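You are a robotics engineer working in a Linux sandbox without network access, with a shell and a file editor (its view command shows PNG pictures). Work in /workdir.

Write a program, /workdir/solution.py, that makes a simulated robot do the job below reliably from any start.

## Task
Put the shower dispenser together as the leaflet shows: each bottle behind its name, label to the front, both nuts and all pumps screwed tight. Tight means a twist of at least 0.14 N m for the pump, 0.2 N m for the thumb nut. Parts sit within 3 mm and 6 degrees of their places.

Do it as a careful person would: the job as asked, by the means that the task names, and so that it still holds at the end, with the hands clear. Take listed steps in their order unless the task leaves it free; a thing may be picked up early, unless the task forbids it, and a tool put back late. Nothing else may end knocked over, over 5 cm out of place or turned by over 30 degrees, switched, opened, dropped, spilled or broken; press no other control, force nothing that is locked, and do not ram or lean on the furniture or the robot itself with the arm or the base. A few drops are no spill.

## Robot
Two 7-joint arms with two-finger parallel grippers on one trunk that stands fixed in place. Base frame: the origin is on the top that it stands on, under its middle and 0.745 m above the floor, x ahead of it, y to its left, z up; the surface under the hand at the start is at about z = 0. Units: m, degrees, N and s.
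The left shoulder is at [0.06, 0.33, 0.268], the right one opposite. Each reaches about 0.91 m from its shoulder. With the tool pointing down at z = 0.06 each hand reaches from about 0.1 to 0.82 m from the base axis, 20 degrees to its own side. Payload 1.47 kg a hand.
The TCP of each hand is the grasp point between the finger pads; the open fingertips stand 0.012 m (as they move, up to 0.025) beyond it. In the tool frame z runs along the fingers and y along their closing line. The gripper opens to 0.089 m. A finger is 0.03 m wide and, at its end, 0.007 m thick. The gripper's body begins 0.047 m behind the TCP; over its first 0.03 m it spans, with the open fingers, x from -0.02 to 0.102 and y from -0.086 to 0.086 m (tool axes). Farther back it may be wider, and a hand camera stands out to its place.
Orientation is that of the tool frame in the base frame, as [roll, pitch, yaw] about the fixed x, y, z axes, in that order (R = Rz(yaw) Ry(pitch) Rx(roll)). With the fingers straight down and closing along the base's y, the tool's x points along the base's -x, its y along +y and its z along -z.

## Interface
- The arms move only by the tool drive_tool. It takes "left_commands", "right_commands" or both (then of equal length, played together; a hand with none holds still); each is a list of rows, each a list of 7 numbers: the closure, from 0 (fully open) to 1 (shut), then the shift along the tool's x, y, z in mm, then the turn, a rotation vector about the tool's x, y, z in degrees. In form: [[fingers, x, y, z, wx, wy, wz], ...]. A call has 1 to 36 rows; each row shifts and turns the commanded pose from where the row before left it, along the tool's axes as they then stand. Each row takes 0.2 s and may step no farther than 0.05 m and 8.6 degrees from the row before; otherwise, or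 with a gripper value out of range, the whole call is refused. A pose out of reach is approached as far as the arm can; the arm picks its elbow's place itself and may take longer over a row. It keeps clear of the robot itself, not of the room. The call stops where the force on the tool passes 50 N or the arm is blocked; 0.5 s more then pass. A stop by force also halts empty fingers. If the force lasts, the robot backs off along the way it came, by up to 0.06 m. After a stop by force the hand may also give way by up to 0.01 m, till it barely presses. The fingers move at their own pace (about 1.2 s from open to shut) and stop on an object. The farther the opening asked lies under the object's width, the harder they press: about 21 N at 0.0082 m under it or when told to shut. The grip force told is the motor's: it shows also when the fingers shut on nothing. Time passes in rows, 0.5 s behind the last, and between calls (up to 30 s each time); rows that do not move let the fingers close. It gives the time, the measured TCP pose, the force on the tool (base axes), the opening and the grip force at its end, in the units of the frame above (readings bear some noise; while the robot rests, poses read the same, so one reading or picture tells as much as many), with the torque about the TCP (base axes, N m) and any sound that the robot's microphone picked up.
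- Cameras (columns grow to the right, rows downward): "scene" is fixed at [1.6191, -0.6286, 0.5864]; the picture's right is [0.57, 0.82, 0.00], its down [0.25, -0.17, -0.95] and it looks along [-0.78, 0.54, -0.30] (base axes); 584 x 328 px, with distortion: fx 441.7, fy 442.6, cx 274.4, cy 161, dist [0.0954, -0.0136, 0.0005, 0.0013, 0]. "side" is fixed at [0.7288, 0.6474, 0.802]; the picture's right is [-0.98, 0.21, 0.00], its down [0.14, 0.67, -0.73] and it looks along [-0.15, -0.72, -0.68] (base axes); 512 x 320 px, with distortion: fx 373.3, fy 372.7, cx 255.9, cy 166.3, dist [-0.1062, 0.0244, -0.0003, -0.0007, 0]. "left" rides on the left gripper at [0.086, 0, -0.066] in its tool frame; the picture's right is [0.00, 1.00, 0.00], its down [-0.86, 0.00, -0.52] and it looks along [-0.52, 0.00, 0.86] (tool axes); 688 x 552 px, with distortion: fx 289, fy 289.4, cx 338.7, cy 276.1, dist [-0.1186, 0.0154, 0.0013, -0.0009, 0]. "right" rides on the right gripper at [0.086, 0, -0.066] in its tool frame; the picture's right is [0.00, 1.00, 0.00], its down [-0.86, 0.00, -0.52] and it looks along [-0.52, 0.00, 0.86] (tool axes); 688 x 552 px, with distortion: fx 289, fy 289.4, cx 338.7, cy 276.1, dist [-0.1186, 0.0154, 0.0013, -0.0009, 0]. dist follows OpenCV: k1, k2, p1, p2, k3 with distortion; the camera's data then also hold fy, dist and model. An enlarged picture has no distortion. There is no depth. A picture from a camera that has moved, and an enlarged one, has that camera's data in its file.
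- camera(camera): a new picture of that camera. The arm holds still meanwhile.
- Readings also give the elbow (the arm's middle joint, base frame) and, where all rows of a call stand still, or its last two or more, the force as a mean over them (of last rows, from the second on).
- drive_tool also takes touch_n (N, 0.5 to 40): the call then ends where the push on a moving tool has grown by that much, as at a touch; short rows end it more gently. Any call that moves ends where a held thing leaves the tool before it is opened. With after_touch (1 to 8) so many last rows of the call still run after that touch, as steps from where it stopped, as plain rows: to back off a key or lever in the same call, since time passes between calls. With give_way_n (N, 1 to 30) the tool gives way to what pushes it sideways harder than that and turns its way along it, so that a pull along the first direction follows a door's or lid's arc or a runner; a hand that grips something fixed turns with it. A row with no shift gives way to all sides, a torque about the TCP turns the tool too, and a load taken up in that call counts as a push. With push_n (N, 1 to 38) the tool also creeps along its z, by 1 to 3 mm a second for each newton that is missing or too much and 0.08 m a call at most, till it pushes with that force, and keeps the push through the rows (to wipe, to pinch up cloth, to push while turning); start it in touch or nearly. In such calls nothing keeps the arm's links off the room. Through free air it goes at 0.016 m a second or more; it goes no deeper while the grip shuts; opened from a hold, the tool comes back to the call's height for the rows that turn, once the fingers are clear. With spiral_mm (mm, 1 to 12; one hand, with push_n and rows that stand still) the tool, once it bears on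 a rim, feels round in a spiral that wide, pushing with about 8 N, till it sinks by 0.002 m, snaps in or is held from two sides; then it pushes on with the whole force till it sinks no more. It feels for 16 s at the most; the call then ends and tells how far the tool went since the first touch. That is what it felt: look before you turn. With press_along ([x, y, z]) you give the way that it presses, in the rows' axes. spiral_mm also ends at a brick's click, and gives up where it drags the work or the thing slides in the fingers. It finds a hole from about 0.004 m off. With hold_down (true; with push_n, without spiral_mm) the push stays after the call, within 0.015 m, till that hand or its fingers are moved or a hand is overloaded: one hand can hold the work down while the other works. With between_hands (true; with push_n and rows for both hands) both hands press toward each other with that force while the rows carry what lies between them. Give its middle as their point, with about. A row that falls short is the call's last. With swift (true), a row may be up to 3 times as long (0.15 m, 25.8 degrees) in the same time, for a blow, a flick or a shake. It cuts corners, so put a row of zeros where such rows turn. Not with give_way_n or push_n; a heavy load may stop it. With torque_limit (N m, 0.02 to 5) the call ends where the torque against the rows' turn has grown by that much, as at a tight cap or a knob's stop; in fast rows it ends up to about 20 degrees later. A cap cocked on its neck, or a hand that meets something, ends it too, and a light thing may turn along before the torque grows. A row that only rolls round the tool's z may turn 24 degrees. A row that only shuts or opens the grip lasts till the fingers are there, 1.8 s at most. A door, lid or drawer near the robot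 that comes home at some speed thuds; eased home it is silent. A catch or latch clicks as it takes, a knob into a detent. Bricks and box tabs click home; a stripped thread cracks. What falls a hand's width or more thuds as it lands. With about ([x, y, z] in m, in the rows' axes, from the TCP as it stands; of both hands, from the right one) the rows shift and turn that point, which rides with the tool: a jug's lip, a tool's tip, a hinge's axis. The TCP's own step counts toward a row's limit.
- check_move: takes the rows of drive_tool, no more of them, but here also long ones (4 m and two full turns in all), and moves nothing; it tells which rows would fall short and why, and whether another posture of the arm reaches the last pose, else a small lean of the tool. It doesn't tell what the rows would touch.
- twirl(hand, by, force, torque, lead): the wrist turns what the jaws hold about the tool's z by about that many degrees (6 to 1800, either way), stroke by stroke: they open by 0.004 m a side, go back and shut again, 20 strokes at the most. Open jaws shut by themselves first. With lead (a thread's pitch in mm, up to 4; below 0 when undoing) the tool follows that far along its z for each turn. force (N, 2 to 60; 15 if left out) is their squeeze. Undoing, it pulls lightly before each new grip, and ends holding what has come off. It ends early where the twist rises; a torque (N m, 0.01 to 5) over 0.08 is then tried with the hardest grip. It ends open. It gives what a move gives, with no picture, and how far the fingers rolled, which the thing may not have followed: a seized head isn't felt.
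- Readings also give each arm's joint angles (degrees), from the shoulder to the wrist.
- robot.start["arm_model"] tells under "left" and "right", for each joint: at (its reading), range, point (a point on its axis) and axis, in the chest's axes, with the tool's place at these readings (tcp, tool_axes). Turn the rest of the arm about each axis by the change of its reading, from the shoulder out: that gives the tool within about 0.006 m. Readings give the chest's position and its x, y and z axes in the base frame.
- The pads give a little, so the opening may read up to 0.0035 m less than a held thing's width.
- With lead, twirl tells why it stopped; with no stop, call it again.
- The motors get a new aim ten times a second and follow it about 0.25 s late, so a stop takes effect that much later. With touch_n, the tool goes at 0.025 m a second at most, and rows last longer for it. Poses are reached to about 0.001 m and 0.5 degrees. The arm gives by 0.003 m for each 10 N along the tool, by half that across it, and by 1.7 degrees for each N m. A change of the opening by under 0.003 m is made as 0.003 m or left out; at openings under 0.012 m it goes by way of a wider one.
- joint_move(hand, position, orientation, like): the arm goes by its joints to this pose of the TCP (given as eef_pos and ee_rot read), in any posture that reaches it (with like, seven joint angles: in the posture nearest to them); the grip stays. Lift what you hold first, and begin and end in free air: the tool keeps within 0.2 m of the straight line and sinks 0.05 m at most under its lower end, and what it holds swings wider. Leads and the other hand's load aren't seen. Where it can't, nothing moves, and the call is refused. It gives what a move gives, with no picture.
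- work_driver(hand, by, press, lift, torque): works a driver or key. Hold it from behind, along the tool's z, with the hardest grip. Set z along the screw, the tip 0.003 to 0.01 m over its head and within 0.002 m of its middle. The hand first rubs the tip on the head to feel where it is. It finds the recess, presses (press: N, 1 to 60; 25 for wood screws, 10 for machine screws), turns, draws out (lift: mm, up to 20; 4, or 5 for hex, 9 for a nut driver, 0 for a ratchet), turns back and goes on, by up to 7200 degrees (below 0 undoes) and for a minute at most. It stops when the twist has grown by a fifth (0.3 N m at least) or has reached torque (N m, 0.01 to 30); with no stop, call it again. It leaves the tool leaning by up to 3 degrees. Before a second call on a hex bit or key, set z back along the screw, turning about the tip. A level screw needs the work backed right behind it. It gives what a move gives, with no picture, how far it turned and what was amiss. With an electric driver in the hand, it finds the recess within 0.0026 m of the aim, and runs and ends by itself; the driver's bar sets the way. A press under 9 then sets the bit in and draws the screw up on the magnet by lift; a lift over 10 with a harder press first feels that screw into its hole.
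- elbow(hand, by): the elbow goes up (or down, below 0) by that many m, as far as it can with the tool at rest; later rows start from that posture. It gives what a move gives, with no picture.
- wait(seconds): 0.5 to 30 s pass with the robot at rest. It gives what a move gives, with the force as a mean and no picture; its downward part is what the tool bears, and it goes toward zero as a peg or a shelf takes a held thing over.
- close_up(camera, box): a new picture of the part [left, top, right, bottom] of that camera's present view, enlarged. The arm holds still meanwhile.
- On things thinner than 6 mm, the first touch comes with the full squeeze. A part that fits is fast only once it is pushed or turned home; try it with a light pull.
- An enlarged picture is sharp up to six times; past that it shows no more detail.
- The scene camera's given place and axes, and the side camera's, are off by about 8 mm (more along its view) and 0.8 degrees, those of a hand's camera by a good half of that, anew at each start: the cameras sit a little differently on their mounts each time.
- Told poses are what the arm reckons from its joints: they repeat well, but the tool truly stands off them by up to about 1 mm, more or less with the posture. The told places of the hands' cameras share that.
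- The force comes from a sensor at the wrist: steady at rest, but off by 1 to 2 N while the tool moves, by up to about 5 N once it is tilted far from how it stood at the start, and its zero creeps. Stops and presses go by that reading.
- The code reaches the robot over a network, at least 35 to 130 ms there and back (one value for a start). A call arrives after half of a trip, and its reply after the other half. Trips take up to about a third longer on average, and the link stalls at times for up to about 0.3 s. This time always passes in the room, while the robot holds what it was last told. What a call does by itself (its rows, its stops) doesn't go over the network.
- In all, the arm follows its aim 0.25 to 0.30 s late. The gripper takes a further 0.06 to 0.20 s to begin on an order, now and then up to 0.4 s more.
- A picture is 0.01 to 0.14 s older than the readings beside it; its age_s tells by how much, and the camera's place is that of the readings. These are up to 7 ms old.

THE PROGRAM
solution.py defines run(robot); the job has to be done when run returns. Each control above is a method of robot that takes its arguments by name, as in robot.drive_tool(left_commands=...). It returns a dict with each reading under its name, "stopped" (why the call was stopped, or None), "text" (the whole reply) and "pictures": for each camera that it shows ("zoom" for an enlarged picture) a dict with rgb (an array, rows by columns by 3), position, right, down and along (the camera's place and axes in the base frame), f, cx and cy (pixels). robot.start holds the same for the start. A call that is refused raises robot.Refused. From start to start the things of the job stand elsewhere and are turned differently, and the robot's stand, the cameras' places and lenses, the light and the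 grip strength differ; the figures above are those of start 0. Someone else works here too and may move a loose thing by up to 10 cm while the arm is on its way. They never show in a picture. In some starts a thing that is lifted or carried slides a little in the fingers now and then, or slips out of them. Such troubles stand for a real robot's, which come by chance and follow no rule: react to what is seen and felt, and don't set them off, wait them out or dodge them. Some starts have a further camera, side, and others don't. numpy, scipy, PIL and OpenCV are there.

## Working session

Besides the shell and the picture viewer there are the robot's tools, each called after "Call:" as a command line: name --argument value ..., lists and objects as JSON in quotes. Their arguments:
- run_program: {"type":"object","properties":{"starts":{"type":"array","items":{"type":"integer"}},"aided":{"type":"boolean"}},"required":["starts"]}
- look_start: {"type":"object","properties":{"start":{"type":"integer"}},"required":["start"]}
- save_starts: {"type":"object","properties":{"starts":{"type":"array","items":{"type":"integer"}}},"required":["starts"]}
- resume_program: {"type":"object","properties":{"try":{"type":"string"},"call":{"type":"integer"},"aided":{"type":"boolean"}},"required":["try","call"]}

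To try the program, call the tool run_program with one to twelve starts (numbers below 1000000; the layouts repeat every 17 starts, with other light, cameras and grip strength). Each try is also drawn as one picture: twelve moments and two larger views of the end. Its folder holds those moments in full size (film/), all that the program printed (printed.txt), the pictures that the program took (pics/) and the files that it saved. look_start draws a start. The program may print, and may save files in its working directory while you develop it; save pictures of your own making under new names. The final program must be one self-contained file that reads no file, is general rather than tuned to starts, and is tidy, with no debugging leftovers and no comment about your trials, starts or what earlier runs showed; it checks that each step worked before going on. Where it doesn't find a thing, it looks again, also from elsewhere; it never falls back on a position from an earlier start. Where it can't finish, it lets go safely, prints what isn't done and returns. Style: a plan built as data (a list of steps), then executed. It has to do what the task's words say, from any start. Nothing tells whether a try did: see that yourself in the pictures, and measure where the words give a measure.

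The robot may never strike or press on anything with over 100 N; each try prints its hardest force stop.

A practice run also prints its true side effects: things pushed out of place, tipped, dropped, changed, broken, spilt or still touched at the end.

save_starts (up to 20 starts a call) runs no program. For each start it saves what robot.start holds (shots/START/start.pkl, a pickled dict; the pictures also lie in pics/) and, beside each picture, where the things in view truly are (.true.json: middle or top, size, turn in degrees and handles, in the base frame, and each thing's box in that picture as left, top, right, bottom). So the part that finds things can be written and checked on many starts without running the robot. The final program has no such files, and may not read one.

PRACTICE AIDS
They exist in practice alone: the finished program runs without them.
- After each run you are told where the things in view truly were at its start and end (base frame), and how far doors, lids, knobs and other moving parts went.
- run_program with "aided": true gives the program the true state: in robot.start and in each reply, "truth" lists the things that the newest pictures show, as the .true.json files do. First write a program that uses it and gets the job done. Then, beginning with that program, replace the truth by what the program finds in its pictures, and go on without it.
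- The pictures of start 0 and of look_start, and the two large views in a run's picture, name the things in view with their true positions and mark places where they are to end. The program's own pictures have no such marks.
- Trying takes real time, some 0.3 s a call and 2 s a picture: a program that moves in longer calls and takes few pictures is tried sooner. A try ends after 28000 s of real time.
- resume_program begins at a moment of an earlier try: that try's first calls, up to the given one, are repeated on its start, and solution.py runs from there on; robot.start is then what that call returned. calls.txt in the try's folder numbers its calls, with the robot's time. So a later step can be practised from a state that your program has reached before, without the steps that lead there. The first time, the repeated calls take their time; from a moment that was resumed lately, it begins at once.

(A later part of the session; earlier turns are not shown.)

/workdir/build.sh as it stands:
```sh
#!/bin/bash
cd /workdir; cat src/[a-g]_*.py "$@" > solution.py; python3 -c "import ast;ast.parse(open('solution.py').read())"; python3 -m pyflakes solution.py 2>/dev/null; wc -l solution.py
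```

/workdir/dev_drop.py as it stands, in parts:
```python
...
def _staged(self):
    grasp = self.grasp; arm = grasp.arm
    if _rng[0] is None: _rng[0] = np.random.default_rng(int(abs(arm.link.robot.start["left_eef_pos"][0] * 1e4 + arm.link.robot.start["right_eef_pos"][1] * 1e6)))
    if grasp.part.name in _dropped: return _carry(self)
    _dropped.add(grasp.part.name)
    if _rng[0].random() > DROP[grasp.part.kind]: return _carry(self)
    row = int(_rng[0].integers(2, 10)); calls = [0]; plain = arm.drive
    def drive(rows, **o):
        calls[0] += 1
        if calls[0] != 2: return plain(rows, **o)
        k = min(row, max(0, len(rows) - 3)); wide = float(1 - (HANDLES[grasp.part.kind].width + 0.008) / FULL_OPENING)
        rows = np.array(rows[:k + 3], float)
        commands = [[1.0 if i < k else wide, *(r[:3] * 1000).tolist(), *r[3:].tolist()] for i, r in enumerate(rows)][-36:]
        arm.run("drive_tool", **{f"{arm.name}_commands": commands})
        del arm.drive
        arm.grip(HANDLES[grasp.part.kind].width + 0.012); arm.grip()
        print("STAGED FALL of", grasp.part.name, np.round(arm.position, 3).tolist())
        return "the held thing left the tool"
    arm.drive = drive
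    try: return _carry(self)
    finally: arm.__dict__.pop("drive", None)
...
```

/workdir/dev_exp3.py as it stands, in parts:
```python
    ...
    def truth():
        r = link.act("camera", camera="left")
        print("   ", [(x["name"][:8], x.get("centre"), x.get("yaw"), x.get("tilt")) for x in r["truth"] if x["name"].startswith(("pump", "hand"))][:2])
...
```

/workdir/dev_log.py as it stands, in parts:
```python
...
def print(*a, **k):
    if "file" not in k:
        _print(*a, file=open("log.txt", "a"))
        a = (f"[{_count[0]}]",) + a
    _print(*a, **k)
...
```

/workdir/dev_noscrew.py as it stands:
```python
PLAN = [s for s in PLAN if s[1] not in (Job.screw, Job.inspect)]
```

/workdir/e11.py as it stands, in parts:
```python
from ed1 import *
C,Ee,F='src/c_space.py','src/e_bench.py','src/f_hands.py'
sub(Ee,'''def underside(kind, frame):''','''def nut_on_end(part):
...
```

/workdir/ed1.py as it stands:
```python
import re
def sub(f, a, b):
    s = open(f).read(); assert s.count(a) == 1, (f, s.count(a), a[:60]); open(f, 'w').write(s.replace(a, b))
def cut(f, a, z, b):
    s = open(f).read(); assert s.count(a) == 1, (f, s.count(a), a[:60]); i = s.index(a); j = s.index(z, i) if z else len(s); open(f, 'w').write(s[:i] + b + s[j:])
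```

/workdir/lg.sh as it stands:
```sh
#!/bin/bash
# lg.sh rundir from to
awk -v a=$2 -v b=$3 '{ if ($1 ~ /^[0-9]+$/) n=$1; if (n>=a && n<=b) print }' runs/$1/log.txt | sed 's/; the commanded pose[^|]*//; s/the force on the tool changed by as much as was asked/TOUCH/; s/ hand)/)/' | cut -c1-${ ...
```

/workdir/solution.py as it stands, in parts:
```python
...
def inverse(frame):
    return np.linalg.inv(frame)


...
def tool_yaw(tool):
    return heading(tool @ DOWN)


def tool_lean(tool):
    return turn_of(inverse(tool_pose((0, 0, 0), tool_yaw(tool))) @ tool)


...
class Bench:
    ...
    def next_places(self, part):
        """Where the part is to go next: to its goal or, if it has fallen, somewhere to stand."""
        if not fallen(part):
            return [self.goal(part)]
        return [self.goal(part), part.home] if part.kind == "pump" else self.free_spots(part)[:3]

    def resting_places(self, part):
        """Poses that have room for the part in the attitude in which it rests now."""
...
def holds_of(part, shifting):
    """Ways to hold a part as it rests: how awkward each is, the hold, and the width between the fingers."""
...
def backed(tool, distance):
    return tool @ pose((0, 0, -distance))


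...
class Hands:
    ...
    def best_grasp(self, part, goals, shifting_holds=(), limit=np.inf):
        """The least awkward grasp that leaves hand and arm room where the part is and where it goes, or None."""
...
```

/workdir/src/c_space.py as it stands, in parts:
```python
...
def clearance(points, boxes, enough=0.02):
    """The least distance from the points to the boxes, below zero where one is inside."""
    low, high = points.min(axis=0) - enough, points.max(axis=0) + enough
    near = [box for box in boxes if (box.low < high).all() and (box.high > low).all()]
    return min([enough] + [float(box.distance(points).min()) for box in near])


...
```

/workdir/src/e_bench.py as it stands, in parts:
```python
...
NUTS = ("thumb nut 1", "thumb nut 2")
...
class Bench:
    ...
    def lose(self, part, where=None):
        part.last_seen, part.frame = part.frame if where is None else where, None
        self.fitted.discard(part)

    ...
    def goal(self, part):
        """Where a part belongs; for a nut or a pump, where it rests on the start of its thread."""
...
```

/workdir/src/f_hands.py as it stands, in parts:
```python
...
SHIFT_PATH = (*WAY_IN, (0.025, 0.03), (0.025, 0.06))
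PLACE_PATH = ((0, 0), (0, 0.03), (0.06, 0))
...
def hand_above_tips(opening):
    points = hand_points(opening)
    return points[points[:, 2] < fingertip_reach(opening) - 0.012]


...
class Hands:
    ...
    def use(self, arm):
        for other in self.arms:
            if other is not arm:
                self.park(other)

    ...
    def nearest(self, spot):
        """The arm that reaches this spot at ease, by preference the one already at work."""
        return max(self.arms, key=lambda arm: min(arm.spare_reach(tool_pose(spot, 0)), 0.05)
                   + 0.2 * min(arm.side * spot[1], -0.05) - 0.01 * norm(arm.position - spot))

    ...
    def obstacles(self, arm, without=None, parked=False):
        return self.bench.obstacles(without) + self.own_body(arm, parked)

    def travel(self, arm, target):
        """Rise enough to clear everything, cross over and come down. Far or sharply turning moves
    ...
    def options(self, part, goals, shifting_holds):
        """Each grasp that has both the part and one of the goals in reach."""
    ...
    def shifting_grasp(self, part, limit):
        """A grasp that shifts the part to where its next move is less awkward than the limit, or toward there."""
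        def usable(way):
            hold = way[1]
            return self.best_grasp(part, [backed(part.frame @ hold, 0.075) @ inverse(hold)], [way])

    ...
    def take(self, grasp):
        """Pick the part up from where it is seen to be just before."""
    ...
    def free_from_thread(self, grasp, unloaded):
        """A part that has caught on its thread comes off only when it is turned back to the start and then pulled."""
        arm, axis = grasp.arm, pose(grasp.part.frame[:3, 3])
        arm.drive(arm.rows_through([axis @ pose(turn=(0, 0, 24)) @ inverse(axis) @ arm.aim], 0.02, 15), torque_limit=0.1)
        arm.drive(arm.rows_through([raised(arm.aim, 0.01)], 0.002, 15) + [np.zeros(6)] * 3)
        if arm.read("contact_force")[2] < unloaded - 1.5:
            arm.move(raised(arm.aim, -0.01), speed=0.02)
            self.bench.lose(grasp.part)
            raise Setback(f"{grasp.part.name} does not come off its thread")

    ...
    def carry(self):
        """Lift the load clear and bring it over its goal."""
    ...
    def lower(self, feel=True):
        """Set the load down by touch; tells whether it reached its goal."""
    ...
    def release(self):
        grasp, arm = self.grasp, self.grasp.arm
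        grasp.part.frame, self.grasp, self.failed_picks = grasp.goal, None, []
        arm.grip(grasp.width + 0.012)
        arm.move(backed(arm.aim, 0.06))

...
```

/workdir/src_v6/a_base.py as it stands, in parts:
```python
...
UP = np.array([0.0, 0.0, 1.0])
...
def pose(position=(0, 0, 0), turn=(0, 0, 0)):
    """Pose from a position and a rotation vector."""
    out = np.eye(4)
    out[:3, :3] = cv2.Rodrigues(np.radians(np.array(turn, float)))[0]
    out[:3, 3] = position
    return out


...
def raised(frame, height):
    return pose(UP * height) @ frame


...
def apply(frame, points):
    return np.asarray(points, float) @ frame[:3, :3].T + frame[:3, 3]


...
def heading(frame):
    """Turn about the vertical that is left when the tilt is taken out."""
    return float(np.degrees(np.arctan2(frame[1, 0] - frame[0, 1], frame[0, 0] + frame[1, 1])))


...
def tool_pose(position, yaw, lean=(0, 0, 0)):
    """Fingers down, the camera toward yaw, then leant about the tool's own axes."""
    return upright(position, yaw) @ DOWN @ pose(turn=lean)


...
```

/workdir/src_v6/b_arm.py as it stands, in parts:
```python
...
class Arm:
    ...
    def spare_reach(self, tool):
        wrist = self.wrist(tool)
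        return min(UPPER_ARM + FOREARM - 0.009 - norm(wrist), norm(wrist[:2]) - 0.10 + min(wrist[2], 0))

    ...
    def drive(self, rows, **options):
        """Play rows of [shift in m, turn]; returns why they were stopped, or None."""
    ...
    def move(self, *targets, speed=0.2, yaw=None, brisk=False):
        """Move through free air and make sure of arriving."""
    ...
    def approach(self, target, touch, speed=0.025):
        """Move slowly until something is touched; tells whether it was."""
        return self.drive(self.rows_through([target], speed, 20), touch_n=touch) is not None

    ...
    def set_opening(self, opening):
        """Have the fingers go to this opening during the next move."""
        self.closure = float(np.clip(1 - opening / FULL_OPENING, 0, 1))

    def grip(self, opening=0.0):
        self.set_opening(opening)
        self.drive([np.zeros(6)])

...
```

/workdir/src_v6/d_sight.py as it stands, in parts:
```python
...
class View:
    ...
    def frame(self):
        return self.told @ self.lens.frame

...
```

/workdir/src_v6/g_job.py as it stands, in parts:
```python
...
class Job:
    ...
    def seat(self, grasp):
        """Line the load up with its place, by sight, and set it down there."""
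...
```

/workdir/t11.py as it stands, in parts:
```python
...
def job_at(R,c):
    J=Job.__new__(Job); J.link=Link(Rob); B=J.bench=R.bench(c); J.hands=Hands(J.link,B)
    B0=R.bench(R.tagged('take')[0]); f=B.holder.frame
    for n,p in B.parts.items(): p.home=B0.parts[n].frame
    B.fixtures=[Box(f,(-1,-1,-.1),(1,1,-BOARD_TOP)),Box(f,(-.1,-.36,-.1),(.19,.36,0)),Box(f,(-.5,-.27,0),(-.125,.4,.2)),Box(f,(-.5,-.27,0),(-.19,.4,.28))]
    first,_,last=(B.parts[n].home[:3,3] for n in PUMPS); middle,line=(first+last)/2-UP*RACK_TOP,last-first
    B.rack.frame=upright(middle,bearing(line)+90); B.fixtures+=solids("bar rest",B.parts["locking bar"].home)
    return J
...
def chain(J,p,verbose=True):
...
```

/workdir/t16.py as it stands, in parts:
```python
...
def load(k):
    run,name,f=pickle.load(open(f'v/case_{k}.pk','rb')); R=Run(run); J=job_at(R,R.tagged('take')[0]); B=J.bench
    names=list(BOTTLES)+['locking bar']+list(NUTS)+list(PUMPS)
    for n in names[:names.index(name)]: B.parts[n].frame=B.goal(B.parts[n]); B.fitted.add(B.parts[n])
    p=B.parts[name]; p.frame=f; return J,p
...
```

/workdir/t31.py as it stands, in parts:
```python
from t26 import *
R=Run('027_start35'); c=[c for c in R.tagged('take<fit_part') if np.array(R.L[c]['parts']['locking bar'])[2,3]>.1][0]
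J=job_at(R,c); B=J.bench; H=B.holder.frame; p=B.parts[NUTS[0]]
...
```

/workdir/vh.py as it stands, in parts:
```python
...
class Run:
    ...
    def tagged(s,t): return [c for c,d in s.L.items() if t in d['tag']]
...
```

View /workdir/runs/029_start10/film.png

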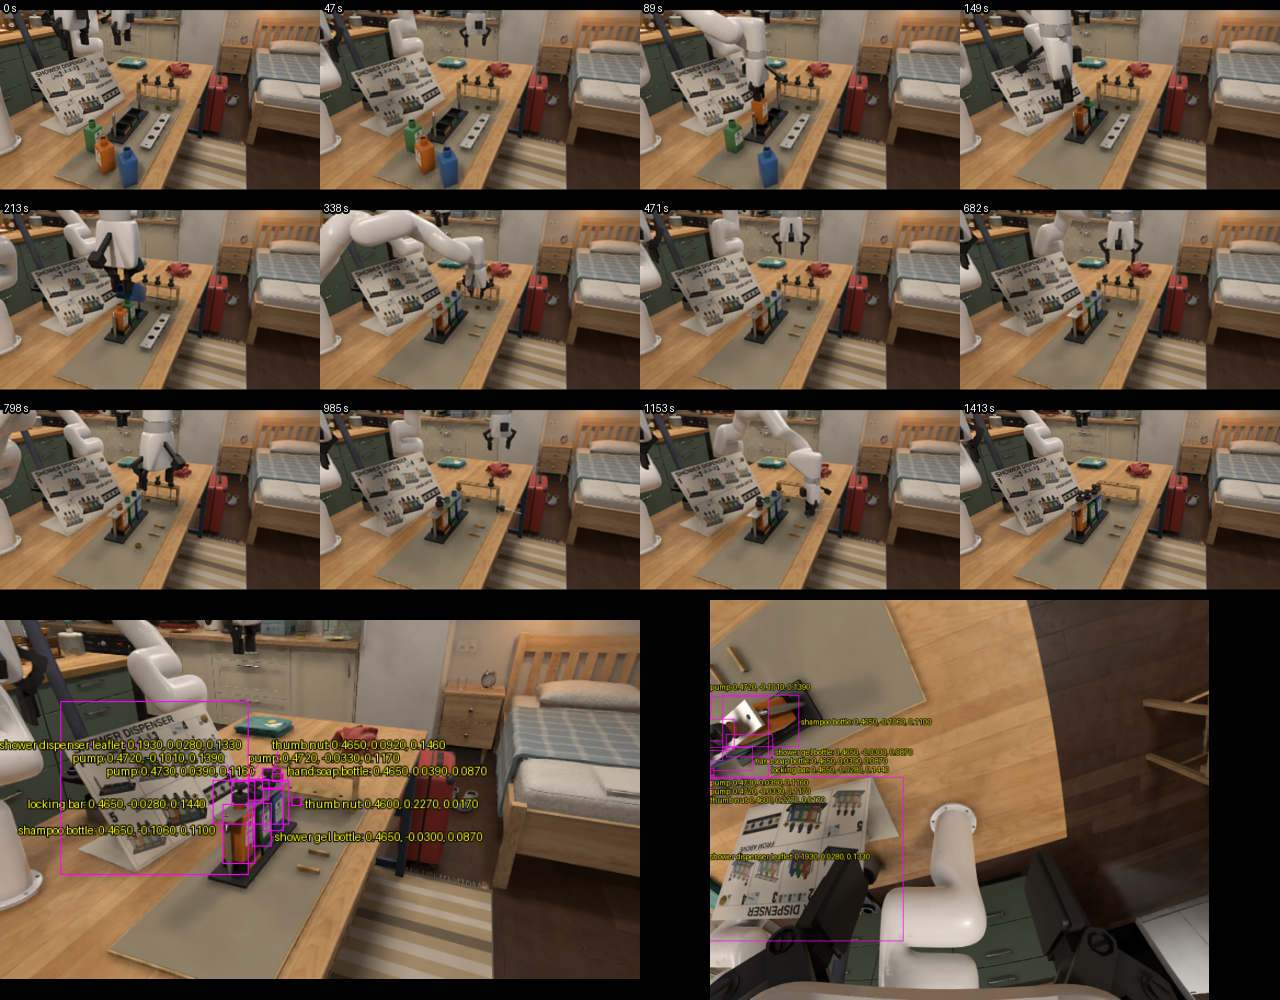

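```bash
cd /workdir && cat > t32.py <<'E'
from t11 import *
R=Run('027_start33'); c=[c for c in R.tagged('take<fit_part') if np.array(R.L[c]['parts']['locking bar'])[2,3]>.1][0]
J=job_at(R,c); B=J.bench; H=B.holder.frame; p=B.parts[NUTS[1]]; p.frame=H@pose((.179,.255,0)); print(p.frame[:3,3]*1000, heading(H))
for a in J.hands.arms: print(a.name,[round(a.spare_reach(tool_pose(p.frame[:3,3]+UP*z,0)),3) for z in (.03,.18)])
chain(J,p)
E
python3 t32.py
```

```text
[694.3 175.    9.3] -0.036286097689468465
right [-0.095, -0.114]
left [0.063, 0.039]
    NONE None 2 s
```

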